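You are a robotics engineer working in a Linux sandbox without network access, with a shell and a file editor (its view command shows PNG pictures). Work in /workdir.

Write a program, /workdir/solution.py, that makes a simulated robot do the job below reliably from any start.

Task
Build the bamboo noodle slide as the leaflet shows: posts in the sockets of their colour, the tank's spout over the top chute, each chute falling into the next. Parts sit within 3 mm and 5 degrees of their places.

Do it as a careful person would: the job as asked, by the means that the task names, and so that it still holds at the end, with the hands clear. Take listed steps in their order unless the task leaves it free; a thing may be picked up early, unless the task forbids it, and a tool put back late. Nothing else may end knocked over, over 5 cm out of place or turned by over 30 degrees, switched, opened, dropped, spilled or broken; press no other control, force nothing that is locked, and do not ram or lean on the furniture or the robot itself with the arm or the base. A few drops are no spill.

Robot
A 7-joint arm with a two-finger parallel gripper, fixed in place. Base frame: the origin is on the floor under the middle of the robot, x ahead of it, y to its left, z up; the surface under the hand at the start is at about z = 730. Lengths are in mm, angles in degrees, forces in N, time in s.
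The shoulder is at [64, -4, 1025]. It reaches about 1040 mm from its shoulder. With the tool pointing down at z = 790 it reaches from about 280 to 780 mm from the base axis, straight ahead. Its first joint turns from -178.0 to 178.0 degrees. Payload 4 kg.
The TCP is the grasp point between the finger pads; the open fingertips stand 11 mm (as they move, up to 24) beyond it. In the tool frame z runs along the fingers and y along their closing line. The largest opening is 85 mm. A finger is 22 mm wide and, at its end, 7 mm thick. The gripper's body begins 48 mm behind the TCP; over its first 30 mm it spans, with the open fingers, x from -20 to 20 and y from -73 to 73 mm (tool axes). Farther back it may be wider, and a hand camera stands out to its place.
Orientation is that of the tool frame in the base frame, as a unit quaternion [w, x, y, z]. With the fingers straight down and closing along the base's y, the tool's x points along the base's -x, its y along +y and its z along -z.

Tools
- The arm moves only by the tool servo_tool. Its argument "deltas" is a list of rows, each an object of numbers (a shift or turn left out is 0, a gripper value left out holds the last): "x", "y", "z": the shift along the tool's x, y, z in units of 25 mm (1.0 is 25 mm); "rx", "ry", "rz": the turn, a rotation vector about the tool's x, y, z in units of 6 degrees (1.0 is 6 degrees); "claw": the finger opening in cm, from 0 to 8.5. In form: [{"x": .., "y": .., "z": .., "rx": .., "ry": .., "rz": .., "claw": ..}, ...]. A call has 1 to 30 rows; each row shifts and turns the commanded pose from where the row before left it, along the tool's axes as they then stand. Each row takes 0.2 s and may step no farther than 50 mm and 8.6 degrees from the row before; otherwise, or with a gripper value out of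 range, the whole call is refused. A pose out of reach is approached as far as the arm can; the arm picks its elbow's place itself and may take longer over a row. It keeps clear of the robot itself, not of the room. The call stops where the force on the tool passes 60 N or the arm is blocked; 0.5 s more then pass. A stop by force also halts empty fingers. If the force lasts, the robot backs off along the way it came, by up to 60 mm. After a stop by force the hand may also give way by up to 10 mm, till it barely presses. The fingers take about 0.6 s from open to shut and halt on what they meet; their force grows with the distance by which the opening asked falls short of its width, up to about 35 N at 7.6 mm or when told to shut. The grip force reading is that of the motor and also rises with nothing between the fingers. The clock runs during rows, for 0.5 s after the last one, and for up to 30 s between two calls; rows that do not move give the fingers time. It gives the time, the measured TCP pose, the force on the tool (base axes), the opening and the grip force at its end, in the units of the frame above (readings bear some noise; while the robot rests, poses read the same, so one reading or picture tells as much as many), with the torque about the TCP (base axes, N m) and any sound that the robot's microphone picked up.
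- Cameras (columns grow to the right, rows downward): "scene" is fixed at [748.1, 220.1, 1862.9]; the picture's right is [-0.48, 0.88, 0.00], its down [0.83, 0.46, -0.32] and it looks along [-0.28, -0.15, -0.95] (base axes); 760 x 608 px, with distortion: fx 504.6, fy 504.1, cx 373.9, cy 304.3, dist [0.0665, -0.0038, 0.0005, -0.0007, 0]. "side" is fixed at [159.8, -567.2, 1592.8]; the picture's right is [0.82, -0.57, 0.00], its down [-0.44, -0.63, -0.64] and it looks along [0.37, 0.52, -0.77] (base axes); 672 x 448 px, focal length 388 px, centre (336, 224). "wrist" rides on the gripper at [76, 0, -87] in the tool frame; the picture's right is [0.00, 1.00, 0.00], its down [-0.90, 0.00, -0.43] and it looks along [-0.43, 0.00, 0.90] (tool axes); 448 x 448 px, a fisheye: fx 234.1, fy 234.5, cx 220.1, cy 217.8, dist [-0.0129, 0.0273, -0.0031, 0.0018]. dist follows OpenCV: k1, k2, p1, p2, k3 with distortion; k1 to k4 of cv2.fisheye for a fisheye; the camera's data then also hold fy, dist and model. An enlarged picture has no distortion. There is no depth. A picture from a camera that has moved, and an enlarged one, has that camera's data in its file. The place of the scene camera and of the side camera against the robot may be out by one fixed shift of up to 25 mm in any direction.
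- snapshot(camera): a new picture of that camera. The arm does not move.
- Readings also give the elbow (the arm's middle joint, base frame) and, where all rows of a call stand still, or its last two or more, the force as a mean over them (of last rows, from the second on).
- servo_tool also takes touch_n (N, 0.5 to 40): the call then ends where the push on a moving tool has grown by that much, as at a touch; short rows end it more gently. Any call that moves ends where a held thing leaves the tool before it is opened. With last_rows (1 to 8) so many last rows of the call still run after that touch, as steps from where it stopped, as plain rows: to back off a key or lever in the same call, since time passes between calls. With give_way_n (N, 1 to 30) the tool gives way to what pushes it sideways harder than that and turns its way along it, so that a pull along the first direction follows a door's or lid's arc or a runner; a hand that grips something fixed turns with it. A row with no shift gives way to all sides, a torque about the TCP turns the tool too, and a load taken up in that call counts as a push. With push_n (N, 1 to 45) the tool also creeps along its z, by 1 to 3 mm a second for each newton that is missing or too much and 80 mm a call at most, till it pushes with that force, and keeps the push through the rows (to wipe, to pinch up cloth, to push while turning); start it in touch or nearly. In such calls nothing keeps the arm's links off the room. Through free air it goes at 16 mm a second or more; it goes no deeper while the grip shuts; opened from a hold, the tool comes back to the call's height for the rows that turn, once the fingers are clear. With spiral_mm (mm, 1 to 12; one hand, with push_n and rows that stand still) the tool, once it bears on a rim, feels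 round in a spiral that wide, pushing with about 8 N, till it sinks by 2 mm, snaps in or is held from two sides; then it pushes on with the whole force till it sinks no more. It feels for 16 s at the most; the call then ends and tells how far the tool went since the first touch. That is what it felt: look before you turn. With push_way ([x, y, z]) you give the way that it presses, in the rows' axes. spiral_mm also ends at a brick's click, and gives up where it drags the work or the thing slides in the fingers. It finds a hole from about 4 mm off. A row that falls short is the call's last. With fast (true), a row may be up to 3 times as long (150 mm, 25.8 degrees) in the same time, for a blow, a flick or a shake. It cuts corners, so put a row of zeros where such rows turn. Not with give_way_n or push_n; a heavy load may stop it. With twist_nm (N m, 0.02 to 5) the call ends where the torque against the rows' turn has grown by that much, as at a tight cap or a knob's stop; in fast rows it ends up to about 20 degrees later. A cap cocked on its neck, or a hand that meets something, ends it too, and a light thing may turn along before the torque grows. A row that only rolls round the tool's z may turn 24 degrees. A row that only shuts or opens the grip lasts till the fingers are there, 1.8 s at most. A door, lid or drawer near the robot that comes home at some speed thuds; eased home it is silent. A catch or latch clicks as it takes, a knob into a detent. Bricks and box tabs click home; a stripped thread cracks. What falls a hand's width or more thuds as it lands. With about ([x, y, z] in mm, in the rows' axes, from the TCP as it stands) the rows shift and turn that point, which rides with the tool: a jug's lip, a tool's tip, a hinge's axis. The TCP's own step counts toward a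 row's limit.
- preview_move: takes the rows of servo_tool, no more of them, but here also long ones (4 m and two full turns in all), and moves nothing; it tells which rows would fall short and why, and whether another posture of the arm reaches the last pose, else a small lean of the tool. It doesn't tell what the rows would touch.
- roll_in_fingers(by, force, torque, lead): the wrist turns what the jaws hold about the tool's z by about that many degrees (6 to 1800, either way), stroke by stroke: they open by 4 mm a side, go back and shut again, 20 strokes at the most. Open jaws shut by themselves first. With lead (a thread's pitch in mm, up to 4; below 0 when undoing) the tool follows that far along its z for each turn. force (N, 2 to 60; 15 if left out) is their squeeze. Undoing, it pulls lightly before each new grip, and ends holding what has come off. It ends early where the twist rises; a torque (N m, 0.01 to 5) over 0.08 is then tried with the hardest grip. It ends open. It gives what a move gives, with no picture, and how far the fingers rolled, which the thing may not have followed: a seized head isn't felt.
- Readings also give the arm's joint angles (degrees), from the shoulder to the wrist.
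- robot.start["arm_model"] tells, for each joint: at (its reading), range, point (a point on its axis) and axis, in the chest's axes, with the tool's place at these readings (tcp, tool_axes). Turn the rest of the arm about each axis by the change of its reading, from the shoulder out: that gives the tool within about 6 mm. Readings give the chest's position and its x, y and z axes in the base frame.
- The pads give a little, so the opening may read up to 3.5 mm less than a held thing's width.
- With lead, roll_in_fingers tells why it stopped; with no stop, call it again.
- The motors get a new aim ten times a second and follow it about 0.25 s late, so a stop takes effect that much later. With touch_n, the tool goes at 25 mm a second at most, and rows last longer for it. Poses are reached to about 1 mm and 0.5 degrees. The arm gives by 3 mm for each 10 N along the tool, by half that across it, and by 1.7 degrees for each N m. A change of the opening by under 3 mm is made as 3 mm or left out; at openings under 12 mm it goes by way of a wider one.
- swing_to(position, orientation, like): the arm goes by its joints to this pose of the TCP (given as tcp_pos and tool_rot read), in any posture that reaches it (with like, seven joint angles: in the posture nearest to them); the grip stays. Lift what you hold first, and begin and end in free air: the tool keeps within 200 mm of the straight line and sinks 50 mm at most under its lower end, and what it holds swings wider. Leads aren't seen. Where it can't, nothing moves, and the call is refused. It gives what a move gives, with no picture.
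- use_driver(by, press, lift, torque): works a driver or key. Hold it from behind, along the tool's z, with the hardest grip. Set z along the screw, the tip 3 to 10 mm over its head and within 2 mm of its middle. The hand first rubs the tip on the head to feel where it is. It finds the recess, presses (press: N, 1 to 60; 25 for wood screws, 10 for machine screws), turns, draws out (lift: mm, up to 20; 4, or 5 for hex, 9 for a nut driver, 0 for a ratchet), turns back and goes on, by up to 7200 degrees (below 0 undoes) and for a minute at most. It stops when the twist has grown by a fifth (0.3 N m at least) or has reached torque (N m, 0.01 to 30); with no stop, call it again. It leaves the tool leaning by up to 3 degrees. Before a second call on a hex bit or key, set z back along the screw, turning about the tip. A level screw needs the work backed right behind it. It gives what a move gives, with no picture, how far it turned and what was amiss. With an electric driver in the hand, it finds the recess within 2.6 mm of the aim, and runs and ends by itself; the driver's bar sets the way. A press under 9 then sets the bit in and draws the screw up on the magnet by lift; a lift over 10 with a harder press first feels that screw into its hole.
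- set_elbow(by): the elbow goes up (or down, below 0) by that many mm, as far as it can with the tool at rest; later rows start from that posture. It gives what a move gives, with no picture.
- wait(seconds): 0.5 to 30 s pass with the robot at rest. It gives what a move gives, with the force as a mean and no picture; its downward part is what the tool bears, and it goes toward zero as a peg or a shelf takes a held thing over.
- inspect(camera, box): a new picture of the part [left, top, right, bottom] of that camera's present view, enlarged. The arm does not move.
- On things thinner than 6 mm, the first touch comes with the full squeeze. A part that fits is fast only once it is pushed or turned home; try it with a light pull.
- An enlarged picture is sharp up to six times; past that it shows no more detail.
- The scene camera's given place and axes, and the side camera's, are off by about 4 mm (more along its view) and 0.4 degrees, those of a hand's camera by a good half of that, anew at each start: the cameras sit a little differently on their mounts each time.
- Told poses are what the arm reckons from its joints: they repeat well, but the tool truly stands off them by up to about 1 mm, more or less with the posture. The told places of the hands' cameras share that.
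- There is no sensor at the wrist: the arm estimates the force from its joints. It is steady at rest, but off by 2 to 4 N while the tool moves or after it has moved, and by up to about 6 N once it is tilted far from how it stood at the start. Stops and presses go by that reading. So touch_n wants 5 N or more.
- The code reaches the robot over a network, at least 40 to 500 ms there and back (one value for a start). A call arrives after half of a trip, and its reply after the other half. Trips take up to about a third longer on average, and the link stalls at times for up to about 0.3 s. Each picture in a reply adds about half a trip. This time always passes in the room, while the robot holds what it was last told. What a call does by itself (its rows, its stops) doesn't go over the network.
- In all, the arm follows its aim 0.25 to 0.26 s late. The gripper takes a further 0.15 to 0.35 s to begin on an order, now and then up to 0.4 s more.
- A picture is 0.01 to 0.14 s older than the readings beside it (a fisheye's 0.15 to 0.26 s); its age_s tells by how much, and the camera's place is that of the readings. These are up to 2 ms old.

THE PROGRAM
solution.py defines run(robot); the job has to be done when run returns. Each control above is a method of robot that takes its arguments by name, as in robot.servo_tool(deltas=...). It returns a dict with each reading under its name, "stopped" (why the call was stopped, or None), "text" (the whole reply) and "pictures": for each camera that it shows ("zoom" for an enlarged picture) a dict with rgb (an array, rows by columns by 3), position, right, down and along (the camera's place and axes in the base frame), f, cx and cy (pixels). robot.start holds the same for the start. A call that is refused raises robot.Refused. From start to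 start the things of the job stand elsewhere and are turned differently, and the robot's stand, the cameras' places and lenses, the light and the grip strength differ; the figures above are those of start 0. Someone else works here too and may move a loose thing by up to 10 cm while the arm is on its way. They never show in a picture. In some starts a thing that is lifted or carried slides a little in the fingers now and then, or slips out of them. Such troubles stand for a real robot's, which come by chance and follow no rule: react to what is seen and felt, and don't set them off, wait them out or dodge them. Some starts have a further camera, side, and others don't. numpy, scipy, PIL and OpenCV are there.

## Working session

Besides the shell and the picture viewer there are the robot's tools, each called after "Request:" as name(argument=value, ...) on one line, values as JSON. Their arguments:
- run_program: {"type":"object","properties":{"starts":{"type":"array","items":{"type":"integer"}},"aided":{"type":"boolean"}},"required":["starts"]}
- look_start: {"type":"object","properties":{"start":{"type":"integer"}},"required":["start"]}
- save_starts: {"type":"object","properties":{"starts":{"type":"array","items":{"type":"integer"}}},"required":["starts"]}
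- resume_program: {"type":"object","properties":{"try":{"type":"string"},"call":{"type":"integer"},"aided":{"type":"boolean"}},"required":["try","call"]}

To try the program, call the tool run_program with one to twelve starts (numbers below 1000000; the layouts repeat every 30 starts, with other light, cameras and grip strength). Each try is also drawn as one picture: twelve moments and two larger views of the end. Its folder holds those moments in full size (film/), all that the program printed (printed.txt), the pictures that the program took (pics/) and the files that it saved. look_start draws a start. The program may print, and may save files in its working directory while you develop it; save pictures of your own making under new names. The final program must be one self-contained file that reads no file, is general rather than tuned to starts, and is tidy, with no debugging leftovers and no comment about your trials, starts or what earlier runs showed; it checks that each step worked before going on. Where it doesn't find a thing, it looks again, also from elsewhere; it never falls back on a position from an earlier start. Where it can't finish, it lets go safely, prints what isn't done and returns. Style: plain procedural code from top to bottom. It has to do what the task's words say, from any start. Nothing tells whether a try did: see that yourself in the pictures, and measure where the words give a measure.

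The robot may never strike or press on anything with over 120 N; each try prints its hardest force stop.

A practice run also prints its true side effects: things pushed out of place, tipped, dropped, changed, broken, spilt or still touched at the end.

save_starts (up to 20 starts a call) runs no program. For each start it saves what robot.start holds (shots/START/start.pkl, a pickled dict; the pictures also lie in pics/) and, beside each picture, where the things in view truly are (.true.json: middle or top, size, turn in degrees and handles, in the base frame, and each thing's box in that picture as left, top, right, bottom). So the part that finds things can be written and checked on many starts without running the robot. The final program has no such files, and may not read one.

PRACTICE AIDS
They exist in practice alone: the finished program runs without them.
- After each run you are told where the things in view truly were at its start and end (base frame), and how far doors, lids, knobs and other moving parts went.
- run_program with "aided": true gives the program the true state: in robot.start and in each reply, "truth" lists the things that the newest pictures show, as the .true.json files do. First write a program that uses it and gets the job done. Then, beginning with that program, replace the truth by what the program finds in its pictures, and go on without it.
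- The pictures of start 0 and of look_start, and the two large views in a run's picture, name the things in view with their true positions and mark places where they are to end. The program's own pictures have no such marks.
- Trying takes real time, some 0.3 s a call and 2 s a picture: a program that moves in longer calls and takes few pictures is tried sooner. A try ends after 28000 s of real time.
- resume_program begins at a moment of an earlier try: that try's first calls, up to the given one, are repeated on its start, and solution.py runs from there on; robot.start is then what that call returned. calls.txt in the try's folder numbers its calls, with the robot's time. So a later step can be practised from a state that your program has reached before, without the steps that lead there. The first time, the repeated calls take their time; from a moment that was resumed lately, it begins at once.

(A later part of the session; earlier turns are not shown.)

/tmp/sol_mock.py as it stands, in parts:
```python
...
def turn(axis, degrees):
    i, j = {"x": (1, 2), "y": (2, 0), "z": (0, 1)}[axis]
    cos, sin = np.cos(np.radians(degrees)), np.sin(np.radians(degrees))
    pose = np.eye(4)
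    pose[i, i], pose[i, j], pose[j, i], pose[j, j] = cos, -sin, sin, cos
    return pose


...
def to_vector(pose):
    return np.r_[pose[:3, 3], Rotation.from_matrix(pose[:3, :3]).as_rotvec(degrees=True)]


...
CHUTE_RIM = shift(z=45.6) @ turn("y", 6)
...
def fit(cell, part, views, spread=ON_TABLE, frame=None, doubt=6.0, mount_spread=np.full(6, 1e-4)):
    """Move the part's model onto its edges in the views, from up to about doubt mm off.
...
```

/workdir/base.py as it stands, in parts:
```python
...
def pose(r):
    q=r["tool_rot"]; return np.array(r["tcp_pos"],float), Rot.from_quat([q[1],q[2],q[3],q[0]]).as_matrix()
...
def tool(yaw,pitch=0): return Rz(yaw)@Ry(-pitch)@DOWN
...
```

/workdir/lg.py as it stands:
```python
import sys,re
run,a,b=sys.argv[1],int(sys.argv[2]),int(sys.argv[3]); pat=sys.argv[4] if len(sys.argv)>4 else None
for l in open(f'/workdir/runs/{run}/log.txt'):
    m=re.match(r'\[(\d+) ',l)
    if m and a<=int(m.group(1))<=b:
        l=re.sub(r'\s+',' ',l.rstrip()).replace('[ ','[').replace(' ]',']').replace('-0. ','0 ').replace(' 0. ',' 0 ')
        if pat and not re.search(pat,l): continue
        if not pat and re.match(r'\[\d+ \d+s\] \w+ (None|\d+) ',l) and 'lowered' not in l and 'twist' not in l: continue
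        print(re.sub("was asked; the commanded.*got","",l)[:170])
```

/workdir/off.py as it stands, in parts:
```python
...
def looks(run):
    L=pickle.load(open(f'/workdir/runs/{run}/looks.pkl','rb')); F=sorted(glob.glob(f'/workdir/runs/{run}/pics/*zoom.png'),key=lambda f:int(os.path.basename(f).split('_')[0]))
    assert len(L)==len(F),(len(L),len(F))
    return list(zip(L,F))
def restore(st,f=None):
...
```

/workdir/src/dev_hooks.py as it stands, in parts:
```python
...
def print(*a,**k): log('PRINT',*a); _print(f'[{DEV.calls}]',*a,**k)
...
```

View /workdir/runs/017_start6/film.png

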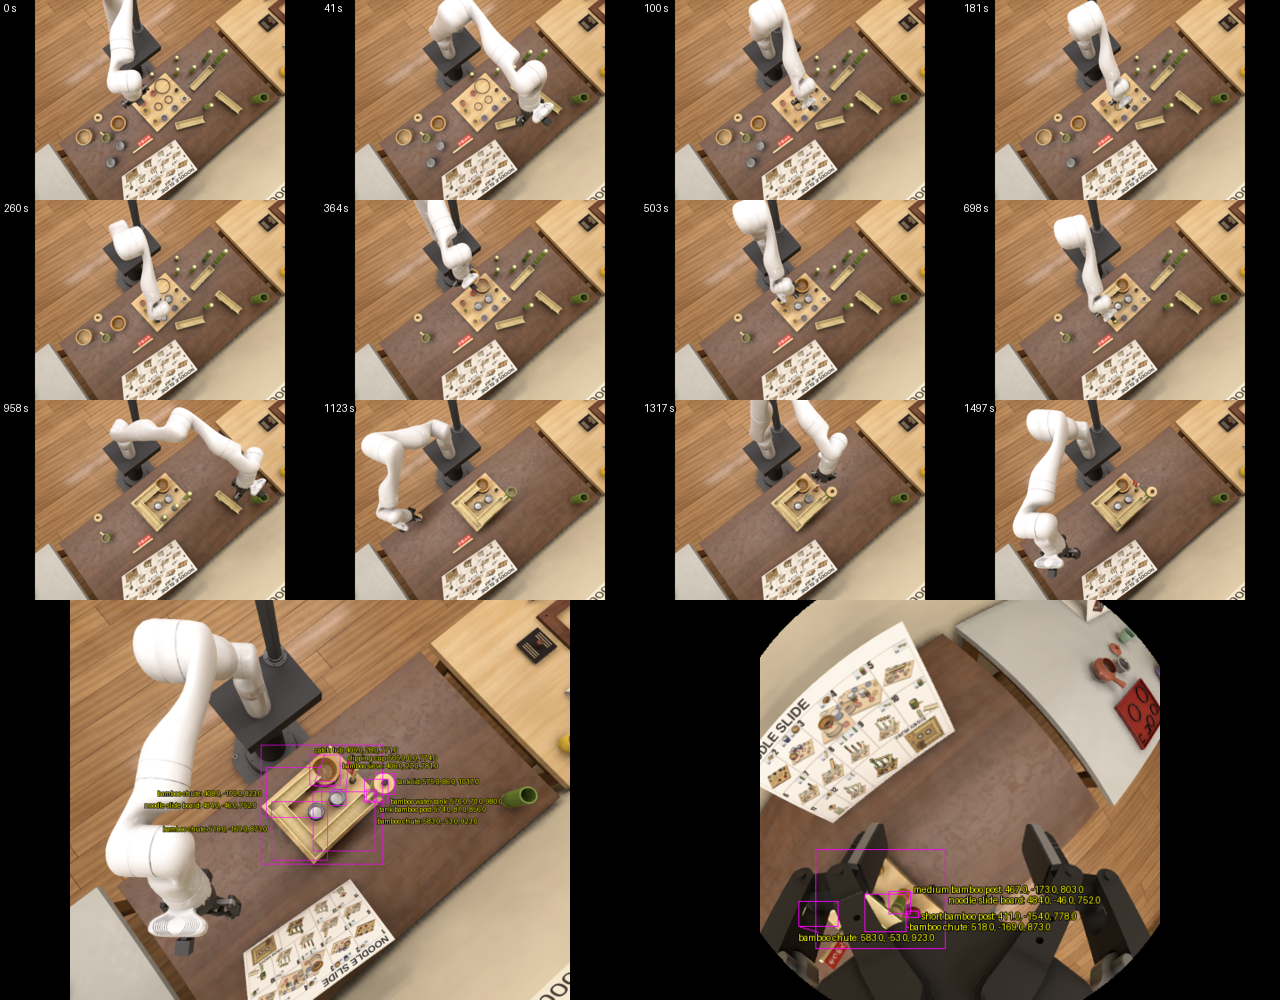

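```bash
cd /workdir; python lg.py 017_start3 350 426 | grep -v " fit [a-z]* 0.[5-9]" | cut -c1-150; awk '$1>=362 && $1<=367 || $1>=418 && $1<=424' runs/017_start3/trace.txt | cut -c1-110; echo; python lg.py 017_start1 570 585 | cut -c1-150;  python lg.py 017_start1 650 670 | cut -c1-150; awk '$1>=663 && $1<=669' runs/017_start1/trace.txt | cut -c1-110
```

```text
[350 684s] fits chute 0.84 n241 d [0.39 -0.09 0.05 -0.03 0.2 0.01] at [388.18 128.23 794.13]
[350 684s] misfit 0.31 [-0.64 0.49 -0.56 0.24 -0.21 -0.14]
[350 684s] ==== STEP 7 yellow real 676
[350 684s] planned in 3.1
[350 684s] take yellow [563.42 663.78 730.] cost 4.1 tilt 24 joints [54. 72. 29. 4. 55. -10.] goal [543.27 55.78 750.]
[363 711s] gripped 29.1 off [-0.14 0.03 -0.06 0.31 0.08 0.13] j3 0.3
[366 714s] fits yellow 0.59 n148 d [0.35 0.83 -34.07 0.25 -0.04 -0.11] at [563.54 665.11 730.23]
[366 714s] slip False 0.59 [-13.1 -0.05 31.47 0.09 0.13] 29.7
[371 726s] lowered -0.08 off [2.01 0.02 0.98 -0.01 0.4 0.05] force [-0.4 -3.3 8.3] j3 0.4
[373 730s] PRINT Looking again, since the yellow has slid in the fingers.
[407 785s] fits cup 0.54 n537 d [0.61 0.95 0.27 1.44 -2.09 0.] at [494.65 227.3 750.29]
[407 785s] misfit 0.56 [-1.56 1.48 0.29 2.09 1.44 0.]
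[407 785s] fits cup 0.58 n397 d [0.95 0.49 0.04 0.26 -2.37 -0.01] at [482.13 141.33 750.05]
[407 785s] misfit 0.53 [-0.6 1.95 0.06 2.37 0.26 -0.01]
[407 785s] fits sieve 0.58 n501 d [0.07 -1.53 -0.18 0.17 -0.3 0.] at [393.31 258.24 763.82]
[407 785s] misfit 0.51 [1.48 0.16 -0.18 0.3 0.17 0.]
[407 785s] fits chute 0.85 n450 d [0.2 -0.43 -0.47 0.28 0.37 -0.24] at [388.2 128.43 794.53]
[407 785s] misfit 0.2 [-0.29 -0.02 -0.47 0.37 -0.28 -0.24]
[407 785s] search missing []
[407 785s] search missing []
[407 785s] search missing []
[407 785s] search missing []
[407 785s] search missing []
[407 785s] mount [1.67 0.46 -0.81 -0.26 0.02 -0.15]
[407 785s] ==== STEP 7 yellow real 757
[407 785s] planned in 1.4
[407 785s] take yellow [562.93 664.56 730.] cost 4.1 tilt 24 joints [54. 72. 29. 4. 55. -10.] goal [543.2 55.75 750.]
[419 813s] gripped 29.7 off [-0.32 0.23 0.4 -0.13 0 -0.07] j3 0.2
[422 817s] fits yellow 0.60 n133 d [0.29 0.31 0.33 -0.06 0.21 -0.08] at [563.46 665.61 765.83]
[422 817s] slip True 0.6 [0.94 0.05 -0.5 0.07 -0.19] 29.7
[423 819s] stop servo_tool stopped in row 5: the held thing left the tool; [-0.7, -1.2, -1.0] [546.4, 641.6, 960.6]
[424 821s] PRINT Looking again, since the yellow has slipped out.
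362 servo_tool [563.6, 663.2, 812.4] [-0.7, -3.2, -0.1] 43.1 0.0 [53.9, 71.7, 0.3, 29.7, 3.3, 54.7, -9.3] 
363 servo_tool [563.5, 663.4, 813.0] [-0.5, -3.4, 0.1] 29.1 21.9 [53.9, 71.6, 0.3, 29.8, 3.3, 54.7, -9.3] 
364 servo_tool [563.3, 663.4, 847.2] [-0.2, -0.5, -0.5] 29.7 21.6 [53.9, 69.9, 0.2, 27.2, 3.2, 58.9, -9.0] 
365 wait [563.4, 663.6, 847.3] [0.0, -0.5, 0.0] 29.7 21.7 [53.9, 70.0, 0.2, 27.1, 3.2, 59.0, -9.0] 
366 inspect None None None None None [161, 218, 279, 336]
367 servo_tool [562.9, 662.9, 847.5] [0.4, -0.4, -0.2] 29.7 22.0 [54.1, 69.9, 0.5, 27.4, 3.5, 59.0, -9.2] 
418 servo_tool [563.3, 664.5, 812.9] [1.4, -1.7, 0.6] 42.8 0.1 [54.0, 71.9, 0.1, 29.0, 4.0, 55.3, -9.7] 
419 servo_tool [563.2, 664.2, 812.5] [1.4, -1.8, 0.3] 29.7 21.7 [54.1, 71.9, 0.2, 29.1, 4.0, 55.3, -9.7] 
420 servo_tool [563.1, 665.6, 848.1] [-1.0, -2.6, -1.4] 29.7 21.9 [54.1, 70.7, 0.1, 25.4, 3.9, 60.2, -9.4] 
421 wait [563.1, 665.4, 848.0] [-0.9, -2.8, -1.2] 29.7 21.7 [54.1, 70.7, 0.1, 25.4, 3.9, 60.2, -9.4] 
422 inspect None None None None None [160, 218, 278, 336]
423 servo_tool [546.4, 641.6, 960.6] [-0.7, -1.2, -1.0] 0.0 18.1 [54.0, 60.6, -0.3, 27.1, 3.9, 68.7, -8.8] 
424 wait [546.6, 641.9, 960.7] [-0.4, -1.4, 0.0] 0.0 17.7 [54.0, 60.6, -0.3, 27.1, 3.9, 68.5, -8.8] 

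[570 908s] fit blue 0.85 n56 d [0.66 -0.21 0 0. 0 0.] at [686.13 530.78 730.]
[574 915s] gripped 30.0 off [-0.28 0.49 -0.12 -0.18 -0.21 0.28] j3 0.0
[577 917s] fits blue 0.33 n144 d [-0.97 -0.41 -5.51 0.28 -0.17 -0.09] at [685.76 530.47 758.79]
[577 917s] slip False 0.33 [-3.14 -0.17 4.64 0.07 0.51] 30.0
[582 928s] lowered -5.61 off [-1.55 -0.06 5.44 0.34 0.05 -0.09] force [0.3 -1.7 7.6] j3 -0.3
[584 931s] PRINT Looking again, since the blue has slid in the fingers.
[651 1042s] fits blue 0.83 n70 d [-0.21 -0.03 2.14 0.29 -0.18 0.] at [565.66 215.84 748.91]
[651 1042s] misfit 0.27 [-0.07 0.14 -1.06 0.04 0.06 0.11]
[651 1042s] ==== STEP 12 blue real 1107
[651 1042s] planned in 0.3
[651 1042s] take blue [463.12 691.71 730.] cost 4.0 tilt 24 joints [54. 67. 31. -17. 64. -136.] goal [565.7 115.73 750.]
[657 1056s] fit blue 0.72 n187 d [0.57 0.11 0 0 0 -0.] at [463.69 691.82 730.]
[660 1058s] fit blue 0.55 n197 d [0.49 -0.41 0 0 0 0.] at [463.61 691.3 730.]
[664 1064s] gripped 29.3 off [-0.01 0.11 0 0.14 0.08 0.4] j3 0.6
[667 1066s] fits blue 0.58 n175 d [-0.01 0.93 -0.86 0.07 -0.09 0.07] at [463.33 692.32 764.04]
[667 1066s] slip True 0.58 [-0.44 0.06 1.13 0.06 -0.14] 29.3
[668 1070s] stop servo_tool stopped in row 8: the held thing left the tool; [-2.0, -2.9, 1.9] [408.3, 616.0, 1135.4]
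[668 1070s] SOUND heard: thud
[669 1072s] PRINT Looking again, since the blue has slipped out.
663 servo_tool [463.6, 691.3, 863.2] [0.6, -0.2, 2.4] 42.9 0.1 [54.2, 66.9, 0.6, 31.0, -16.9, 64.0, -136.4] 
664 servo_tool [463.5, 691.3, 863.0] [0.7, -0.5, 2.6] 29.3 27.1 [54.2, 67.0, 0.6, 31.0, -16.9, 64.0, -136.4] 
665 servo_tool [463.2, 691.1, 898.9] [0.2, -1.8, 1.4] 29.3 26.9 [54.3, 66.0, 1.1, 26.6, -16.7, 69.2, -137.9] 
666 wait [463.3, 691.3, 897.9] [0.7, -1.4, 1.3] 29.3 26.9 [54.2, 66.0, 1.0, 26.7, -16.7, 69.0, -137.9] 
667 inspect None None None None None [98, 101, 342, 345]
668 servo_tool [408.3, 616.0, 1135.4] [-2.0, -2.9, 1.9] 0.0 21.6 [54.4, 47.4, 1.8, 22.3, -16.1, 91.2, -143.9] 
669 wait [408.4, 616.1, 1135.3] [-1.7, -2.7, 2.2] 0.0 21.8 [54.4, 47.6, 1.7, 21.8, -16.1, 91.5, -144.0] 
```

```bash
cd /workdir; python lg.py 017_start0 360 432 | cut -c1-150;  python lg.py 017_start0 615 650 | cut -c1-150; awk '$1>=630 && $1<=646' runs/017_start0/trace.txt | cut -c1-150
```

```text
[361 582s] fits yellow 0.57 n154 d [-0.02 0.3 -0.04 -0.1 0.27 0.] at [401.36 -70.23 749.16]
[361 582s] misfit 0.39 [0.71 -0.71 -1.18 0.01 -0.46 -0.28]
[361 582s] ==== STEP 9 chute real 659
[361 582s] planned in 0.1
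[361 582s] take chute [593.12 389.92 730.] cost 1.3 tilt 0 joints [36. 63. 52. 0 65. -126.] goal [452.07 -72.44 845.]
[367 595s] fit board 0.66 n98 d [0.54 1.56 0 0 0 0.19] at [432.57 55.02 730.]
[367 595s] fit chute 0.92 n282 d [-0.29 -0.07 0 0. 0 -0.11] at [592.83 389.85 730.]
[367 595s] fit chute 0.79 n328 d [-0.52 -0.3 0 0 0 -0.01] at [767.71 372.82 730.]
[367 595s] fit blue 0.79 n194 d [-0.17 -0.74 0 0 0 0.] at [621.4 524.54 730.]
[370 598s] fit chute 0.89 n258 d [-0.81 -0.05 0 0 0 -0.02] at [592.3 389.87 730.]
[374 604s] gripped 45.5 off [0.07 0.6 -0.3 -0.24 0.08 -0.38] j3 0.8
[377 607s] fits chute 0.70 n180 d [-0.37 0.05 -0.49 0.2 0.01 -0.11] at [591.34 389.91 764.02]
[377 607s] slip True 0.7 [-0.07 0.36 0.78 -0.01 -0.28] 45.5
[382 618s] fits chute 0.69 n236 d [-0.43 0.78 0.6 0.04 0.52 -0.08] at [404.41 -130.06 962.43]
[382 618s] slip True 0.69 [-0.39 -0.76 0.17 0.02 -0.8] 44.8
[382 618s] fit board 0.68 n638 d [-0.15 -0.75 0 0 0 0.07] at [431.89 52.7 730.]
[382 618s] fit lid 0.82 n132 d [0.32 -0.23 0 0 0 0.] at [342.67 -296.6 730.]
[387 622s] fits chute 0.65 n324 d [-0.37 0.64 -0.12 0.02 -0.18 0.05] at [404.6 -128.68 891.9]
[387 622s] slip True 0.65 [-0.51 -0.61 0.9 0.02 -0.1] 44.8
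[387 622s] fit board 0.66 n910 d [-0.5 -0.07 -0.19 0 0.01 -0.] at [431.53 53.38 729.81]
[387 622s] fit yellow 0.64 n96 d [-0.38 -0.45 0.01 -0.02 0.02 0.] at [501.13 -74.96 749.82]
[387 622s] fit yellow 0.57 n150 d [0.3 -0.29 0.02 -0.03 0.03 0.] at [401.87 -70.85 749.84]
[391 631s] stop servo_tool stopped in row 11: the force on the tool changed [1.2, 0.1, 0.2] [452.4, -73.8, 899.9]
[392 648s] SPIRAL clock: 648.1 | tcp_pos: [452.3, -74.2, 899.8] [1.0, -1.5, 4.6] [452.3, -74.2, 899.8]
[393 649s] lowered 11.47 off [0.3 0.71 -11.47 -0.19 0.37 -1.17] force [1.1 -1.7 4.6] j3 -3.0
[399 654s] fits chute 0.64 n327 d [0.37 0.61 -0.17 -0.01 -0.5 0.07] at [403.77 -128.79 888.22]
[399 654s] slip True 0.64 [-0.3 -0.63 1.08 0.02 0.39] 44.8
[399 654s] fit board 0.65 n909 d [-0.46 -0.14 -0.16 0 0.01 -0.01] at [431.57 53.32 729.84]
[399 654s] fit yellow 0.59 n126 d [0. -0.1 0.05 0 0.01 0.] at [501.55 -74.65 749.88]
[399 654s] fit yellow 0.54 n164 d [0.09 0 0.03 -0.03 0.04 0.] at [401.68 -70.62 749.88]
[403 662s] stop servo_tool stopped in row 11: the force on the tool changed [0.6, 0.6, -2.6] [452.7, -73.7, 899.5]
[404 680s] SPIRAL clock: 679.6 | tcp_pos: [453.0, -73.9, 899.1] [0.7, 0.2, 7.6] [453.0, -73.9, 899.1]
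[405 681s] lowered 10.54 off [1.08 0.52 -10.55 -0.33 0.07 -0.86] force [0.6 0.2 7.8] j3 -2.4
[411 686s] fits chute 0.45 n358 d [0.85 0.35 -1.84 -0.15 -2.45 0.52] at [404.81 -129.73 885.75]
[411 686s] slip True 0.45 [-0.07 -0.38 2.98 -0.01 2.85] 44.0
[411 686s] fit board 0.65 n896 d [-0.31 -0.19 -0.21 0 0.01 -0.] at [431.72 53.26 729.8]
[411 686s] fit yellow 0.57 n113 d [0.1 -0.16 0.04 -0.01 0 0.] at [501.81 -74.78 749.83]
[411 686s] fit yellow 0.50 n170 d [0.13 0.03 0.03 -0.02 0.02 0.] at [401.9 -70.65 749.84]
[415 703s] stop servo_tool stopped in row 12: the force on the tool changed [0.8, -0.3, 0.4] [451.9, -73.4, 897.9]
[416 720s] SPIRAL clock: 719.9 | tcp_pos: [452.0, -74.3, 897.4] [1.8, 0.5, 7.6] [452.0, -74.3, 897.4]
[417 721s] lowered 6.99 off [-0.49 1.24 -6.97 0.03 0.1 -1.3] force [1.8 0.4 7.6] j3 -2.0
[423 726s] fits chute 0.41 n352 d [0.99 0.22 0.96 -0.16 -2.64 0.5] at [403.86 -129.61 889.75]
[423 726s] slip True 0.41 [0.17 -0.27 2.07 0 5.49] 44.0
[423 726s] fit board 0.64 n899 d [-0.43 -0.4 -0.14 0 0.01 -0.02] at [431.6 53.05 729.86]
[423 726s] fit yellow 0.49 n88 d [-0.1 0.05 0.02 0 0 -0.] at [501.47 -74.78 749.88]
[423 726s] fit yellow 0.50 n138 d [-0.01 0.09 0.02 -0.02 0.02 0.] at [401.61 -70.78 749.9]
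[427 748s] stop servo_tool stopped in row 12: the force on the tool changed [0.7, -0.7, 1.1] [452.0, -73.3, 897.3]
[428 766s] SPIRAL clock: 765.5 | tcp_pos: [452.5, -73.2, 897.1] [1.4, 0.7, 7.6] [452.5, -73.2, 897.1]
[429 766s] lowered 7.53 off [0.19 0.04 -7.58 -0.15 0 -0.93] force [1.4 0.6 7.2] j3 -1.4
[430 768s] PRINT Looking again, since the chute doesn't go in.
[430 768s] PUT ASIDE
[616 1129s] fit chute 0.90 n216 d [-0.06 -0.3 0 0 0 0.05] at [768.22 372.67 730.]
[619 1132s] fit chute 0.93 n292 d [-0.42 0.39 0 0. 0 0.07] at [767.86 373.37 730.]
[623 1138s] gripped 44.0 off [-0.27 -0.6 -1.19 0.34 0.07 -0.33] j3 -1.6
[626 1141s] fits chute 0.42 n135 d [1.93 -1.32 -1.09 2.49 2.55 1.61] at [768.94 373.93 762.7]
[626 1141s] slip True 0.42 [3.46 0 2.46 0.01 -3.97] 44.0
[631 1153s] fits chute 0.43 n156 d [0.47 0.18 -1.57 -1.21 0.07 -0.03] at [472.39 81.59 1010.68]
[631 1153s] slip True 0.43 [2.84 0.09 4.04 0 -2.82] 44.0
[631 1153s] fit board 0.63 n435 d [-0.1 0.63 0 0 0 0.04] at [432.18 54.29 730.]
[636 1170s] fits chute 0.45 n311 d [0.11 -16.59 -2.02 -9.51 0.43 -3.23] at [471.3 61.58 940.47]
[636 1170s] slip False 0.45 [17.45 -0.13 5.57 0.02 6.09] 44.0
[641 1188s] fits chute 0.48 n300 d [0.78 1.04 -0.96 2.03 -0.17 1.41] at [471.99 84.55 940.92]
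[641 1188s] slip True 0.48 [17. -0.36 6.82 0.04 3.69] 44.0
[641 1188s] fit board 0.71 n580 d [-0.35 0.02 -0.34 -0.02 -0.01 0.14] at [431.93 53.68 729.66]
[641 1188s] fit blue 0.00 n0 d [0 0 0 0 0 -0.] at [531.22 84.84 749.67]
[641 1188s] fit blue 0.70 n28 d [0.47 -0.04 0.01 0 0.01 0.] at [527.79 -15.12 749.7]
[645 1216s] stop servo_tool stopped in row 13: the held thing left the tool; [0.6, 1.6, -1.3] [527.7, 52.3, 941.1]
[646 1217s] PRINT Looking again, since the chute has slipped out.
[648 1221s] SOUND heard: thud, thud
630 wait [472.4, 85.5, 1057.1] [2.1, 0.7, -1.9] 44.0 34.6 [22.2, 3.8, 2.8, 104.2, 13.1, 55.5, -118.6] 
631 inspect None None None None None [64, 64, 384, 384]
632 servo_tool [472.1, 86.1, 986.9] [1.0, 0.0, -1.2] 44.0 35.3 [22.4, 8.0, 3.1, 113.5, 15.6, 42.3, -122.8] 
633 wait [472.0, 86.2, 986.8] [1.1, -0.1, -1.3] 44.0 34.9 [22.4, 8.0, 3.1, 113.5, 15.6, 42.3, -122.7] 
634 inspect None None None None None [90, 51, 370, 331]
635 wait [472.1, 86.2, 986.8] [0.9, 0.0, -1.4] 44.0 34.2 [22.4, 8.0, 3.1, 113.5, 15.6, 42.3, -122.7] 
636 inspect None None None None None [55, 35, 328, 307]
637 servo_tool [470.3, 99.6, 991.7] [2.2, -0.3, -2.5] 44.0 34.8 [14.8, 5.7, 1.9, 115.6, -1.2, 37.7, -103.8] 
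638 wait [470.3, 99.4, 991.6] [2.1, -0.3, -2.4] 44.0 34.6 [14.8, 5.7, 1.9, 115.5, -1.1, 37.7, -103.9] 
639 inspect None None None None None [93, 48, 373, 328]
640 wait [470.3, 99.4, 991.6] [2.3, -0.4, -2.4] 44.0 34.4 [14.8, 5.7, 1.9, 115.5, -1.1, 37.7, -103.9] 
641 inspect None None None None None [70, 35, 308, 274]
642 servo_tool [528.7, 51.1, 991.6] [0.4, 0.0, -2.4] 43.5 33.3 [6.3, 12.3, 0.9, 107.0, -1.6, 40.4, -96.6] 
643 servo_tool [528.1, 50.8, 974.6] [1.3, 0.3, -0.3] 43.5 33.1 [6.1, 13.5, 0.9, 109.0, -2.0, 37.3, -96.0] 
644 wait [528.3, 50.8, 975.1] [1.4, 0.3, -0.3] 43.5 33.0 [6.1, 13.5, 0.9, 108.9, -2.0, 37.3, -96.1] 
645 servo_tool [527.7, 52.3, 941.1] [0.6, 1.6, -1.3] 9.5 7.2 [6.3, 16.5, 0.8, 112.3, -2.4, 31.3, -95.7] 
646 wait [527.9, 52.2, 940.8] [1.2, 0.2, -0.9] 7.5 34.8 [6.3, 16.5, 0.9, 112.3, -2.4, 31.2, -95.7] 
```

```bash
cd /workdir; grep -h -E "take chute" runs/017_start*/log.txt | cut -c1-150; cat > t_held.py <<'E'
from off import *
for run in ['017_start%d'%k for k in range(8)]:
  L=looks(run)
  for st,f in L:
    if st['held'] is not None and st['things'][st['held']][0]=='chute' and (run=='017_start0' or st['gap']<45):
        cell,v=restore(st,f); part=cell.held
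        grip=inv(cell.grasp.pose); out=[]
        ax=grip@CHUTE_RIM
        for roll,pitch in product((0,-10,10,-20,20),(0,)):
            part.pose=cell.tool@turn('y',pitch)@ax@turn('x',roll)@inv(CHUTE_RIM)
            for d in (8,2): fit(cell,part,[v],np.array([4,1,4,6,4,0.3]),cell.tool,d)
            s=to_vector(inv(cell.tool)@part.pose@cell.grasp.pose)
            out.append((part.score,s))
        o=max(out,key=lambda o:o[0])
        print(run[-1],st['calls'],st['gap'],'grasp roll',round(np.degrees(np.arcsin(cell.grasp.pose[2,1]))),round(o[0],2),o[1].round(1))
E
python t_held.py
```

```text
[256 418s] take chute [712.9  213.07 730.  ] cost 2.1 tilt 0 joints [ 18.  68.  41.   0.  71. -27.] goal [350.04   4.66 795.  ]
[361 582s] take chute [593.12 389.92 730.  ] cost 1.3 tilt 0 joints [  36.   63.   52.   -0.   65. -126.] goal [452.07 -72.44 845.  ]
[477 845s] take chute [ 466.01 -303.76  730.  ] cost 1.3 tilt 0 joints [-37.  46.  93.   0.  41. 128.] goal [452.07 -72.27 845.  ]
[611 1118s] take chute [768.28 372.98 730.  ] cost 8.2 tilt 20 joints [ 25.  72.  35.  -8.  55. -66.] goal [529.57  34.61 895.  ]
[391 633s] take chute [586.67 481.45 730.  ] cost 2.2 tilt 12 joints [  38.   67.   45.  -12.   62. -117.] goal [387.63 128.73 795.  ]
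[493 796s] take chute [496.32 476.78 730.  ] cost 0.7 tilt 0 joints [48. 61. 57.  0. 62. 39.] goal [492.64  55.75 845.  ]
[768 1261s] take chute [771.58 316.76 730.  ] cost 4.5 tilt 12 joints [  20.   73.   29.   -8.   69. -136.] goal [565.78 165.69 895.  ]
[444 666s] take chute [483.14 432.39 730.  ] cost 1.4 tilt 0 joints [46. 56. 69. -0. 55. 44.] goal [387.57  79.37 795.  ]
[549 822s] take chute [686.85 468.05 730.  ] cost 4.2 tilt 12 joints [ 41.  73.  30.   8.  67. -39.] goal [492.64   6.49 845.  ]
[684 1035s] take chute [534.58 600.87 730.  ] cost 3.9 tilt 24 joints [ 60.  73.  35.  24.  63. 108.] goal [565.53 116.56 895.  ]
[315 619s] take chute [773.14 397.63 730.  ] cost 4.4 tilt 24 joints [27. 71. 38. -8. 48. 18.] goal [388.27 128.79 795.  ]
[329 593s] take chute [539.58 394.13 730.  ] cost 1.3 tilt 0 joints [39. 58. 65.  0. 58. 44.] goal [413.58  42.1  795.  ]
[433 800s] take chute [445.74 400.18 730.  ] cost 0.8 tilt 0 joints [46. 50. 82.  0. 48. 56.] goal [515.61 -35.   845.  ]
[567 1063s] take chute [794.87 366.11 730.  ] cost 4.2 tilt 24 joints [ 28.  72.  36.   7.  49. -16.] goal [592.91  72.03 895.  ]
[254 473s] take chute [649.57 395.91 730.  ] cost 4.1 tilt 0 joints [34. 73. 29.  0. 78. 56.] goal [478.99  53.25 795.  ]
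[359 672s] take chute [572.79 395.72 730.  ] cost 6.3 tilt 0 joints [36. 59. 61.  0. 59. 54.] goal [585.48 -17.56 845.  ]
[487 897s] take chute [903.42 289.15 730.  ] cost 9.3 tilt 37 joints [ 21.  77.  31.  10.  35. -33.] goal [656.19  93.93 895.  ]
[257 513s] take chute [719.52  11.01 730.  ] cost 1.5 tilt 0 joints [ 1. 63. 52. -0. 65. 65.] goal [ 408.54 -103.01  795.  ]
[359 704s] take chute [537.93 274.4  730.  ] cost 1.0 tilt 0 joints [30. 50. 83.  0. 47. 67.] goal [ 518.1  -168.97  845.  ]
[493 950s] take chute [779.73 301.41 730.  ] cost 4.2 tilt 24 joints [ 25.  65.  53.   8.  39. -18.] goal [583.73 -54.42 895.  ]
[326 545s] take chute [653.33 366.77 730.  ] cost 1.5 tilt 0 joints [  32.   70.   36.   -0.   74. -143.] goal [478.99 108.29 795.  ]
[427 716s] take chute [556.32 361.47 730.  ] cost 2.3 tilt 0 joints [36. 57. 67.  0. 57. 54.] goal [399.51   8.1  845.  ]
[564 938s] take chute [478.42 384.35 730.  ] cost 0.7 tilt 0 joints [43. 52. 79. -0. 49. 44.] goal [504.69 -71.69 895.  ]
0 272 45.5 grasp roll 0 0.79 [-0.7 -0.3  0.9 -0.   0.4 -0. ]
0 277 45.5 grasp roll 0 0.72 [-0.1 -0.7  0.7  1.2  0.3  0. ]
0 280 45.5 grasp roll 0 0.69 [ 0.7 -0.6 -0.3  7.9  0.4  0.8]
0 282 45.5 grasp roll 0 0.65 [ 0.1 -0.8  0.9  0.4  0.5  0. ]
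0 377 45.5 grasp roll 0 0.7 [-0.   0.4  1.   0.1 -0.1  0. ]
0 382 44.8 grasp roll 0 0.76 [-0.7 -0.5 -0.9  9.2 -0.7 -0.8]
0 385 44.8 grasp roll 0 0.75 [-0.6 -0.7 -0.4  5.7 -0.7 -0.3]
0 387 44.8 grasp roll 0 0.71 [-0.7 -0.8 -0.3  5.5 -0.8 -0.3]
0 397 44.8 grasp roll 0 0.74 [-0.4 -0.8 -0.4  5.8 -0.5 -0.3]
0 399 44.8 grasp roll 0 0.71 [-0.4 -0.8 -0.3  5.5 -0.5 -0.3]
0 409 44.0 grasp roll 0 0.75 [-0.5 -0.9 -2.4 12.5  0.2 -1.1]
0 411 44.0 grasp roll 0 0.71 [-0.5 -0.9 -2.3 12.3  0.3 -1.1]
0 421 44.0 grasp roll 0 0.73 [-0.9 -0.8 -3.8 13.5  2.6 -1.3]
0 423 44.0 grasp roll 0 0.68 [-0.8 -0.9 -3.8 13.3  2.7 -1.3]
0 435 44.0 grasp roll 0 0.6 [-0.6 -1.2 -5.9 18.4  5.4 -2.6]
0 438 44.0 grasp roll 0 0.68 [-0.8 -1.2 -5.8 18.5  5.5 -2.5]
0 491 45.5 grasp roll 0 0.7 [ 0.1 -0.9  0.4  1.6 -0.4  0.2]
0 495 45.5 grasp roll 0 0.76 [-0.6 -0.   0.   1.3 -0.5  0.2]
0 498 45.5 grasp roll 0 0.77 [-0.7  0.   0.3  1.1 -0.3  0.3]
0 500 45.5 grasp roll 0 0.74 [-0.8  0.1  0.4  1.4 -0.2  0.3]
0 626 44.0 grasp roll -20 0.83 [ 0.3 -0.2 -0.2 -4.1 -0.8 -1.7]
0 631 44.0 grasp roll -20 0.74 [ 0.4 -0.1  0.9 -2.2 -0.5 -1.6]
0 634 44.0 grasp roll -20 0.7 [ 1.  -0.2  2.3 -0.  -0.6 -1.4]
0 636 44.0 grasp roll -20 0.69 [ 1.3  0.1  5.4  6.9 -0.1 -0.7]
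0 639 44.0 grasp roll -20 0.73 [ 1.2  0.   2.   0.  -0.6 -1.5]
0 641 44.0 grasp roll -20 0.76 [ 1.7  0.2  5.3  7.3 -0.4 -0.6]
5 502 44.7 grasp roll -10 0.71 [-0.7 -0.7  1.4  0.5  0.  -0. ]
5 506 44.7 grasp roll -10 0.77 [-0.9 -0.2  0.8  0.6 -0.  -0. ]
5 509 44.7 grasp roll -10 0.77 [-0.8  0.1  0.6  0.6 -0.1 -0. ]
5 511 44.7 grasp roll -10 0.76 [-0.6  0.1  0.5  0.6 -0.2 -0. ]
```

```bash
cd /workdir; python lg.py 017_start1 250 266 | cut -c1-150; awk '$1>=258 && $1<=266' runs/017_start1/trace.txt | cut -c1-100;  awk '$1>=168 && $1<=178 || $1>=219 && $1<=229|| $1>=300 && $1<=310' runs/017_start2/trace.txt | cut -c1-90; for s in 0 1 2 3 4 5 6 7; do grep -A40 "STEP 3 sieve" runs/017_start$s/log.txt | grep -E "gripped" | head -1 | cut -c1-100; done
```

```text
[250 425s] fit board 0.65 n1035 d [-1.56 1.12 0 0. 0 0.31] at [466.34 181.7 730.]
[250 425s] fit lid 0.83 n130 d [0.77 0.13 0 0 0 0.] at [444.9 -278.54 730.]
[250 425s] fit flag 0.90 n140 d [0.01 0.3 0 0. 0 0.1] at [640.32 -168.5 736.6]
[250 425s] fit sieve 0.90 n166 d [-0.09 0.26 0 0. 0 -0.] at [487.6 -80.25 730.]
[250 425s] fit tank 0.67 n172 d [0.96 0.28 0 0 0 0.69] at [347.62 -286.21 730.]
[253 428s] fit sieve 0.86 n149 d [0.17 0.2 0 0 0 0.] at [487.86 -80.32 730.]
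[263 441s] stop servo_tool stopped in row 1: the held thing left the tool; [-1.0, -0.1, 0.8] [474.3, -125.0, 779.6]
[265 444s] PRINT Looking again, since the grip on the sieve is wrong.
258 servo_tool [474.5, -125.0, 782.3] [-1.3, -0.7, 0.5] 23.9 0.0 [-15.6, 38.4, 1.4, 108.3, -0.6, 33.
259 servo_tool [474.5, -125.0, 781.4] [-1.1, -0.6, 0.6] 23.9 0.0 [-15.6, 38.5, 1.4, 108.4, -0.6, 33.
260 servo_tool [474.9, -125.4, 782.3] [-1.5, -1.2, 4.1] 9.5 26.8 [-15.7, 38.4, 1.4, 108.4, -0.6, 33.
261 servo_tool [474.5, -124.5, 782.0] [-1.5, -1.2, 2.9] 24.3 0.1 [-15.6, 38.4, 1.3, 108.5, -0.6, 33.
262 servo_tool [474.5, -125.2, 780.6] [-1.6, -1.1, 3.1] 24.3 0.1 [-15.7, 38.5, 1.3, 108.5, -0.6, 33.
263 servo_tool [474.3, -125.0, 779.6] [-1.0, -0.1, 0.8] 0.0 22.1 [-15.7, 38.6, 1.3, 108.5, -0.6, 32.
264 servo_tool [474.4, -125.1, 779.9] [-1.1, -0.7, 1.1] 23.9 0.2 [-15.7, 38.6, 1.4, 108.5, -0.6, 32.
265 servo_tool [474.7, -124.5, 840.3] [1.1, -1.7, 0.3] 23.9 0.1 [-15.5, 31.8, 1.5, 106.0, -0.5, 42.3
266 servo_tool [475.1, -121.7, 1139.2] [1.0, -0.1, -0.3] 23.9 0.0 [-14.5, 16.4, 2.5, 69.9, -0.2, 93.
168 wait [508.4, -177.1, 811.9] [0.1, -0.9, 0.8] 24.0 0.0 [-21.5, 39.4, 0.6, 97.1, -1.1, 4
169 servo_tool [508.1, -177.7, 782.0] [-0.2, -0.8, 0.3] 24.0 0.0 [-20.9, 42.4, 1.0, 98.5, 
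170 servo_tool [508.0, -177.6, 781.9] [-0.1, -0.7, 0.4] 8.4 30.7 [-20.9, 42.4, 1.0, 98.5, 
171 servo_tool [508.0, -177.6, 781.9] [-0.2, -0.8, 0.4] 24.0 0.1 [-20.9, 42.4, 1.0, 98.5, 
172 servo_tool [507.8, -177.8, 780.8] [-0.4, -0.9, 0.1] 24.0 0.1 [-20.9, 42.5, 1.0, 98.5, 
173 servo_tool [508.2, -178.0, 781.3] [-1.1, -1.2, 2.8] 8.4 31.1 [-21.0, 42.5, 1.0, 98.5, 
174 servo_tool [508.2, -178.2, 780.8] [-0.7, -1.6, 1.7] 24.0 0.1 [-21.0, 42.5, 1.0, 98.5, 
175 servo_tool [507.9, -178.4, 780.2] [-1.1, -2.3, 2.8] 24.0 0.1 [-21.1, 42.6, 1.0, 98.5, 
176 servo_tool [507.4, -177.7, 778.0] [-0.7, -0.9, 0.2] 0.0 23.6 [-21.0, 42.8, 1.0, 98.7, 
177 servo_tool [507.5, -177.8, 778.3] [-0.9, -1.1, 0.6] 24.0 0.0 [-21.0, 42.7, 1.0, 98.7, 
178 servo_tool [507.8, -177.6, 839.0] [-1.3, -0.6, 0.4] 24.0 0.0 [-20.9, 36.6, 1.1, 96.2, 
219 wait [532.5, -79.6, 812.2] [-0.5, -1.3, 0.1] 24.4 0.0 [-10.3, 39.0, -0.7, 98.1, 0.2, 4
220 servo_tool [532.8, -79.5, 782.0] [0.6, -2.2, -0.2] 24.4 0.0 [-9.7, 42.3, -0.2, 98.8, 0
221 servo_tool [532.8, -79.4, 782.0] [0.6, -2.1, -0.2] 8.8 30.8 [-9.7, 42.3, -0.2, 98.8, 0
222 servo_tool [532.8, -79.4, 782.0] [0.6, -2.1, -0.2] 23.6 0.1 [-9.7, 42.3, -0.2, 98.8, 0
223 servo_tool [532.7, -79.3, 780.1] [0.6, -2.2, -0.2] 23.6 0.0 [-9.7, 42.5, -0.2, 98.8, 0
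224 servo_tool [533.1, -78.8, 781.1] [0.5, -1.0, 2.9] 8.4 30.1 [-9.7, 42.4, -0.2, 98.8, 0.
225 servo_tool [532.6, -79.2, 780.7] [0.2, -1.1, 2.2] 24.0 0.0 [-9.7, 42.4, -0.2, 98.9, 0.
226 servo_tool [532.8, -78.9, 779.9] [0.1, -0.6, 3.2] 24.0 0.0 [-9.7, 42.5, -0.2, 99.0, 0.
227 servo_tool [532.2, -79.2, 778.6] [0.3, -1.7, 0.8] 0.0 23.8 [-9.7, 42.6, -0.1, 99.1, 0.
228 servo_tool [532.3, -79.2, 778.8] [0.1, -2.1, 0.8] 24.0 0.0 [-9.8, 42.6, -0.2, 99.1, 0.
229 servo_tool [532.6, -79.5, 838.5] [-0.7, -1.3, -0.8] 24.0 0.0 [-9.8, 36.5, -0.2, 96.6, 
300 wait [527.3, -97.0, 812.5] [-0.3, -0.6, -1.4] 24.0 0.1 [-11.4, 38.9, 0.7, 98.2, -0.7, 
301 servo_tool [528.2, -97.1, 781.7] [-0.2, -1.4, 0.2] 24.0 0.1 [-11.4, 42.2, 0.7, 99.1, -
302 servo_tool [528.3, -97.1, 781.9] [-0.1, -1.3, 0.3] 8.4 31.2 [-11.4, 42.1, 0.7, 99.2, -
303 servo_tool [528.3, -97.1, 781.9] [-0.2, -1.3, 0.2] 24.0 0.3 [-11.4, 42.1, 0.7, 99.2, -
304 servo_tool [527.1, -97.2, 779.9] [-0.2, -2.1, -0.8] 24.0 0.0 [-11.4, 42.3, 0.7, 99.4, 
305 servo_tool [527.9, -96.6, 780.7] [0.0, -1.2, 1.5] 8.4 31.2 [-11.1, 42.2, 0.9, 99.3, -0
306 servo_tool [527.5, -96.5, 780.0] [-0.5, -2.3, 0.1] 24.0 0.2 [-11.2, 42.3, 0.9, 99.4, -
307 servo_tool [528.0, -96.2, 779.5] [-0.8, -1.5, 2.6] 24.0 0.1 [-11.1, 42.4, 0.9, 99.3, -
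308 servo_tool [527.4, -96.7, 778.1] [-0.2, -2.8, 0.2] 0.0 24.3 [-11.1, 42.4, 0.9, 99.5, -
309 servo_tool [527.7, -96.6, 777.6] [0.0, -2.8, 0.1] 24.0 0.0 [-11.1, 42.5, 0.9, 99.4, -0
310 servo_tool [527.9, -97.3, 838.8] [0.3, -0.7, -0.1] 24.0 0.0 [-11.1, 36.3, 1.0, 97.0, -
[166 281s]   gripped 10.8 off [-0.07 -0.15 -0.1   0.14  0.08  0.12] j3 1.3
[308 502s]   gripped 11.0 off [ 0.36 -0.36 -0.2  -0.11  0.    0.22] j3 0.2
[353 534s]   gripped 10.4 off [-0.31 -0.44 -0.   -0.   -0.    0.16] j3 0.2
[219 437s]   gripped 10.9 off [ 0.03 -0.1  -0.2   0.23 -0.23 -0.14] j3 0.1
[165 319s]   gripped 10.1 off [-0.27 -0.16 -0.2  -0.31 -0.28 -0.22] j3 1.4
[166 320s]   gripped 10.8 off [-0.46 -0.56 -0.3   0.05 -0.47 -0.13] j3 0.9
[168 356s]   gripped 10.4 off [-0.46 -0.49 -0.2   0.13  0.32 -0.05] j3 1.2
[205 360s]   gripped 11.3 off [0.04 0.12 0.1  0.2  0.3  0.04] j3 0.7
```

```bash
cd /workdir; for s in 1 2 4 5 6 7; do echo "== $s"; n=$(grep -m1 "STEP 16" runs/017_start$s/log.txt | sed 's/\[\([0-9]*\) .*/\1/'); [ $s = 7 ] && n=1040; m=3000; [ $s = 5 ] && m=665; python lg.py 017_start$s $n $m 'take|flag|twist|gripped|lowered|slip|stop|SPIRAL' | grep -v -E "fits? flag|STEP|flag None" | cut -c1-150; done; for s in 0 1 2 3 4 5 6 7; do awk '{print $10}' runs/017_start$s/trace.txt | grep -v None | sort -n | tail -30 | head -1; done
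```

```text
== 1
[873 1470s] take flag [640.06 -168.81 736.6] cost 6.1 tilt 50 joints [11. 69. 64. 50. 74. -134.] goal [482.71 310.65 750.]
[886 1492s] gripped 12.2 off [0.27 0.18 -0.03 0.43 -0.01 0.21] j3 1.6
[889 1494s] slip True 0.55 [0.54 0.2 -1.49 -0.03 0.21] 12.2
[895 1509s] slip True 0.17 [0.54 0 -1.49 0 0.21] 12.2
[900 1516s] slip True 0.49 [2.47 0.19 -2.74 -0.03 0.59] 12.2
[904 1528s] stop servo_tool stopped in row 10: the force on the tool changed [1.7, -2.4, 0.2] [467.2, 312.7, 831.7]
[905 1545s] SPIRAL clock: 1545.1 | tcp_pos: [470.1, 313.7, 825.9] [-0.2, -3.1, 6.8] [470.1, 313.7, 825.9]
[906 1546s] lowered 19.57 off [-15.38 1.67 -12.6 -1.9 -0.77 -1.94] force [-0.3 -3.2 7.] j3 -32.9
[912 1552s] slip True 0.36 [-0.55 0.08 -3.89 -0.03 -1.12] 11.8
[917 1566s] lowered -0.68 off [0.48 -0.3 0.49 -0.14 -0.34 0.12] force [-2.1 -7. 5.4] j3 -31.9
[921 1570s] twist 104.9 70.0 tilt 6
[929 1582s] PRINT Looking again, since the flag isn't where it was.
[962 1623s] twist 110.7 70.0 tilt 12
[974 1651s] gripped 12.2 off [-0.61 0.08 -0.2 0.08 -0.21 -0.01] j3 -1.9
[979 1658s] twist 40.3 40.27351576810129 tilt 0
[991 1675s] gripped 11.8 off [0.21 -0.27 0.29 -0.2 -0.28 0.1] j3 -4.5
[996 1681s] twist -1.0 -1.012913755051315 tilt 0
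[1004 1690s] gripped 11.8 off [0.03 0.28 0.24 0.03 -0.12 -0.09] j3 -11.6
[1042 1738s] flag 16 0.67 [482.87 310.87 750.] 180 1.0
== 2
[787 1212s] take flag [628.56 -229.3 736.6] cost 8.1 tilt 40 joints [2. 61. 76. 49. 58. -128.] goal [482.37 261.47 750.]
[798 1232s] gripped 12.0 off [-0.06 -0.03 0.12 0.24 -0.06 -0.26] j3 3.0
[801 1234s] slip True 0.64 [0.97 -0.15 0.74 0.01 -1.23] 12.0
[806 1249s] slip True 0.51 [2.39 0.07 0.56 -0.02 -1.36] 11.6
[811 1254s] slip True 0.25 [3.01 0.03 -0.86 -0.01 0.05] 11.6
[816 1269s] lowered 0.21 off [0.22 -0.56 -0.58 -0.02 -0.18 -0.03] force [-4.2 -0.4 6.5] j3 0.7
[820 1273s] twist 151.2 70.0 tilt 12
[832 1289s] gripped 12.0 off [-0.39 -0.21 1.07 0.05 0.23 0.4] j3 -2.0
[837 1296s] twist 80.9 80.94794494847741 tilt 12
[849 1313s] gripped 11.6 off [-0.19 -0.15 -0.42 -0.04 0.14 -0.17] j3 -2.4
[854 1320s] twist -0.1 -0.14368480538195205 tilt 0
[865 1332s] gripped 11.6 off [0.29 0.26 0.46 -0.04 -0.03 0.29] j3 -1.9
[903 1380s] flag 16 0.63 [482.23 261.3 750.] -180 1.0
== 4
[668 1286s] take flag [655.94 -262.68 736.6] cost 6.8 tilt 45 joints [1. 66. 69. 53. 62. -127.] goal [515.71 220.2 750.]
[680 1309s] gripped 12.0 off [-0.11 0.31 0.88 -0.01 0.08 0.01] j3 4.6
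[683 1312s] slip True 0.6 [1.35 0.16 -2.23 -0.04 -1.06] 12.0
[689 1327s] slip True 0.12 [1.35 0 -2.23 0 -1.06] 12.0
[694 1335s] slip True 0.31 [1.55 -0.07 -2.83 0.02 -1.02] 12.0
[699 1351s] lowered 0.59 off [-0.12 0.64 -0.7 0.04 -0.49 -0.01] force [-1.8 4.2 9.3] j3 -29.1
[703 1356s] twist 120.4 70.0 tilt 6
[715 1375s] gripped 12.0 off [-0.46 0.99 -0.26 -0.25 -0.03 0.03] j3 -0.5
[720 1384s] twist 51.2 51.24153778922968 tilt 6
[732 1403s] gripped 12.0 off [-0.63 -0.94 -0.83 0.44 -0.19 -0.02] j3 0.0
[737 1410s] twist -0.7 -0.6551513904391302 tilt 0
[745 1421s] gripped 11.5 off [-0.21 0.21 0.48 0.42 -0.08 0.2] j3 -11.1
[750 1427s] twist -0.8 -0.8388353823640088 tilt 0
[758 1438s] gripped 11.5 off [0.91 -0.21 -0.21 0.15 0.16 0.09] j3 -12.1
[763 1444s] twist -0.3 -0.34462738736380305 tilt 0
[771 1454s] gripped 11.5 off [0.06 0.12 0 0.17 0.04 0.01] j3 -11.8
[776 1460s] twist 0.3 0.2575769045794524 tilt 0
[784 1470s] gripped 11.5 off [-0.1 -0.17 -0.14 0.15 -0.04 0.5] j3 -11.2
[822 1524s] flag 16 0.49 [515.97 220.71 750.] 178 1.0
== 5
[590 1093s] take flag [754.14 -234.83 736.6] cost 8.8 tilt 35 joints [-1. 66. 60. 44. 53. -102.] goal [570.2 237.18 750.]
[601 1112s] gripped 12.0 off [0.08 -0.53 -0.09 -0.12 0.15 0.3] j3 5.6
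[604 1115s] slip True 0.62 [0.87 -0.12 0.21 0.03 -1.08] 12.0
[609 1128s] slip False 0.45 [0.89 0.03 5.42 -0.02 -1.12] 12.0
[612 1135s] slip False 0.47 [8.71 0.11 12.83 -0.02 -16.21] 12.0
[616 1146s] slip True 0.24 [8.71 0 12.83 0 -16.21] 12.0
[621 1154s] slip True 0.43 [8.65 0.07 13.05 -0.02 -16.86] 12.0
[626 1168s] lowered -3.53 off [3.2 0.4 1.97 -0.08 0.41 0.18] force [-0.2 1.7 0.7] j3 49.0
[630 1173s] PRINT Looking again, since the flag isn't where it was put.
[663 1223s] PRINT Looking again, since the flag can't be brought to its place.
== 6
[596 1178s] take flag [632.74 -409.43 736.6] cost 8.7 tilt 35 joints [-17. 63. 67. 46. 51. -107.] goal [491.4 84.82 750.]
[607 1199s] gripped 12.0 off [-0.4 -0.33 0.18 0.45 -0.19 -0.13] j3 4.8
[610 1202s] slip True 0.48 [1.2 0.08 -1.68 -0.02 0.35] 12.0
[615 1220s] slip True 0.26 [-0.49 -0.03 -1.51 0 0.12] 12.0
[620 1229s] slip True 0.38 [-0.6 -0.03 -0.31 0 0.86] 12.0
[625 1247s] lowered 0.17 off [-0.15 0.4 -0.09 0.11 -0.33 0.2] force [-1.8 -1.4 7.6] j3 0.3
[629 1252s] twist -165.4 -50.0 tilt 12
[641 1277s] gripped 12.0 off [0.62 -0.04 0.16 0.09 0.27 0.14] j3 -1.1
[646 1284s] twist -115.1 -30.0 tilt 6
[658 1306s] gripped 11.6 off [-0.23 0.21 0.1 -0.36 -0.03 -0.07] j3 -1.9
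[663 1313s] twist -85.1 -30.0 tilt 6
[675 1334s] gripped 11.6 off [-0.04 0.64 0.11 0.35 0.18 0.08] j3 -0.9
[680 1341s] twist -54.8 -30.0 tilt 6
[692 1371s] gripped 12.0 off [0.97 -0.14 0.27 0.09 -0.14 0.07] j3 1.9
[697 1378s] twist -25.1 -25.0966935211204 tilt 6
[709 1410s] gripped 12.0 off [-0.05 -0.14 -1.45 0.26 0.48 -0.45] j3 -1.6
[714 1417s] twist 0.6 0.6010363877606305 tilt 0
[726 1436s] gripped 11.6 off [-0.15 -0.09 -0.14 0 0.07 0.38] j3 -0.7
[764 1497s] flag 16 0.61 [490.15 83.66 750.] -176 1.0
== 7
[1041 1897s] take flag [680.85 -327.88 736.6] cost 13.9 tilt 0 joints [-25. 69. 40. 0 70. -69.] goal [557.77 274.71 736.6]
[1052 1946s] gripped 12.1 off [0.24 0.09 0.39 -0.15 0.33 0.1] j3 1.6
[1055 1948s] slip True 0.36 [-0.14 -0.12 1.55 0.02 -2.83] 12.1
[1060 1962s] slip True 0.52 [0.52 0 2.17 0 -4.92] 11.7
[1063 1966s] slip True 0.58 [-0.97 -0.24 5.11 0.05 -3.93] 11.7
[1068 1978s] lowered -6.86 off [-0.6 0.06 6.84 -0.07 0.02 -0.26] force [0.1 -0.2 8.2] j3 1.9
[1072 1983s] take flag [559.94 273.83 736.6] cost 5.2 tilt 55 joints [62. 62. 97. 75. 58. -155.] goal [654.66 2.13 750.]
[1084 2003s] gripped 12.1 off [0.09 0.69 0.41 -0.26 -0.04 0.32] j3 3.7
[1087 2006s] slip True 0.58 [-1.11 -0.21 1.22 0.04 0.3] 12.1
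[1091 2022s] slip True 0.49 [-1.4 0.08 -0.37 -0.02 0.3] 12.1
[1096 2031s] slip True 0.47 [-1.16 0.09 0.21 -0.01 0.82] 12.1
[1100 2044s] stop servo_tool stopped in row 12: the force on the tool changed [-0.7, 0.7, -3.6] [648.2, 20.6, 828.7]
[1101 2062s] SPIRAL clock: 2061.9 | tcp_pos: [645.0, 21.6, 805.7] [6.8, -8.0, 6.1] [645.0, 21.6, 805.7]
[1102 2063s] lowered -2.48 off [2.69 -2.74 1.11 -1.82 -1.1 -0.17] force [6.9 -7.9 6.2] j3 4.5
[1106 2068s] twist 73.9 73.91153199333279 tilt 0
[1114 2080s] PRINT Looking again, since the flag isn't where it was.
[1147 2125s] twist 78.4 78.40628945849367 tilt 6
[1158 2150s] gripped 11.7 off [0.21 -0.24 0.1 -0.17 -0.03 0.02] j3 -0.6
[1163 2158s] twist -0.3 -0.3354697299494405 tilt 0
[1174 2172s] gripped 11.7 off [-0.04 -0.07 0.16 0.29 -0.18 0.14] j3 -1.0
[1179 2178s] twist -0.7 -0.7055161354727579 tilt 0
[1187 2188s] gripped 11.7 off [0.25 -0.54 0.23 0.08 0.39 -0.18] j3 -2.3
[1225 2237s] flag 16 0.73 [654.67 2.1 750.] 86 1.0
384,
384,
384,
361,
384,
384,
384,
384,
```

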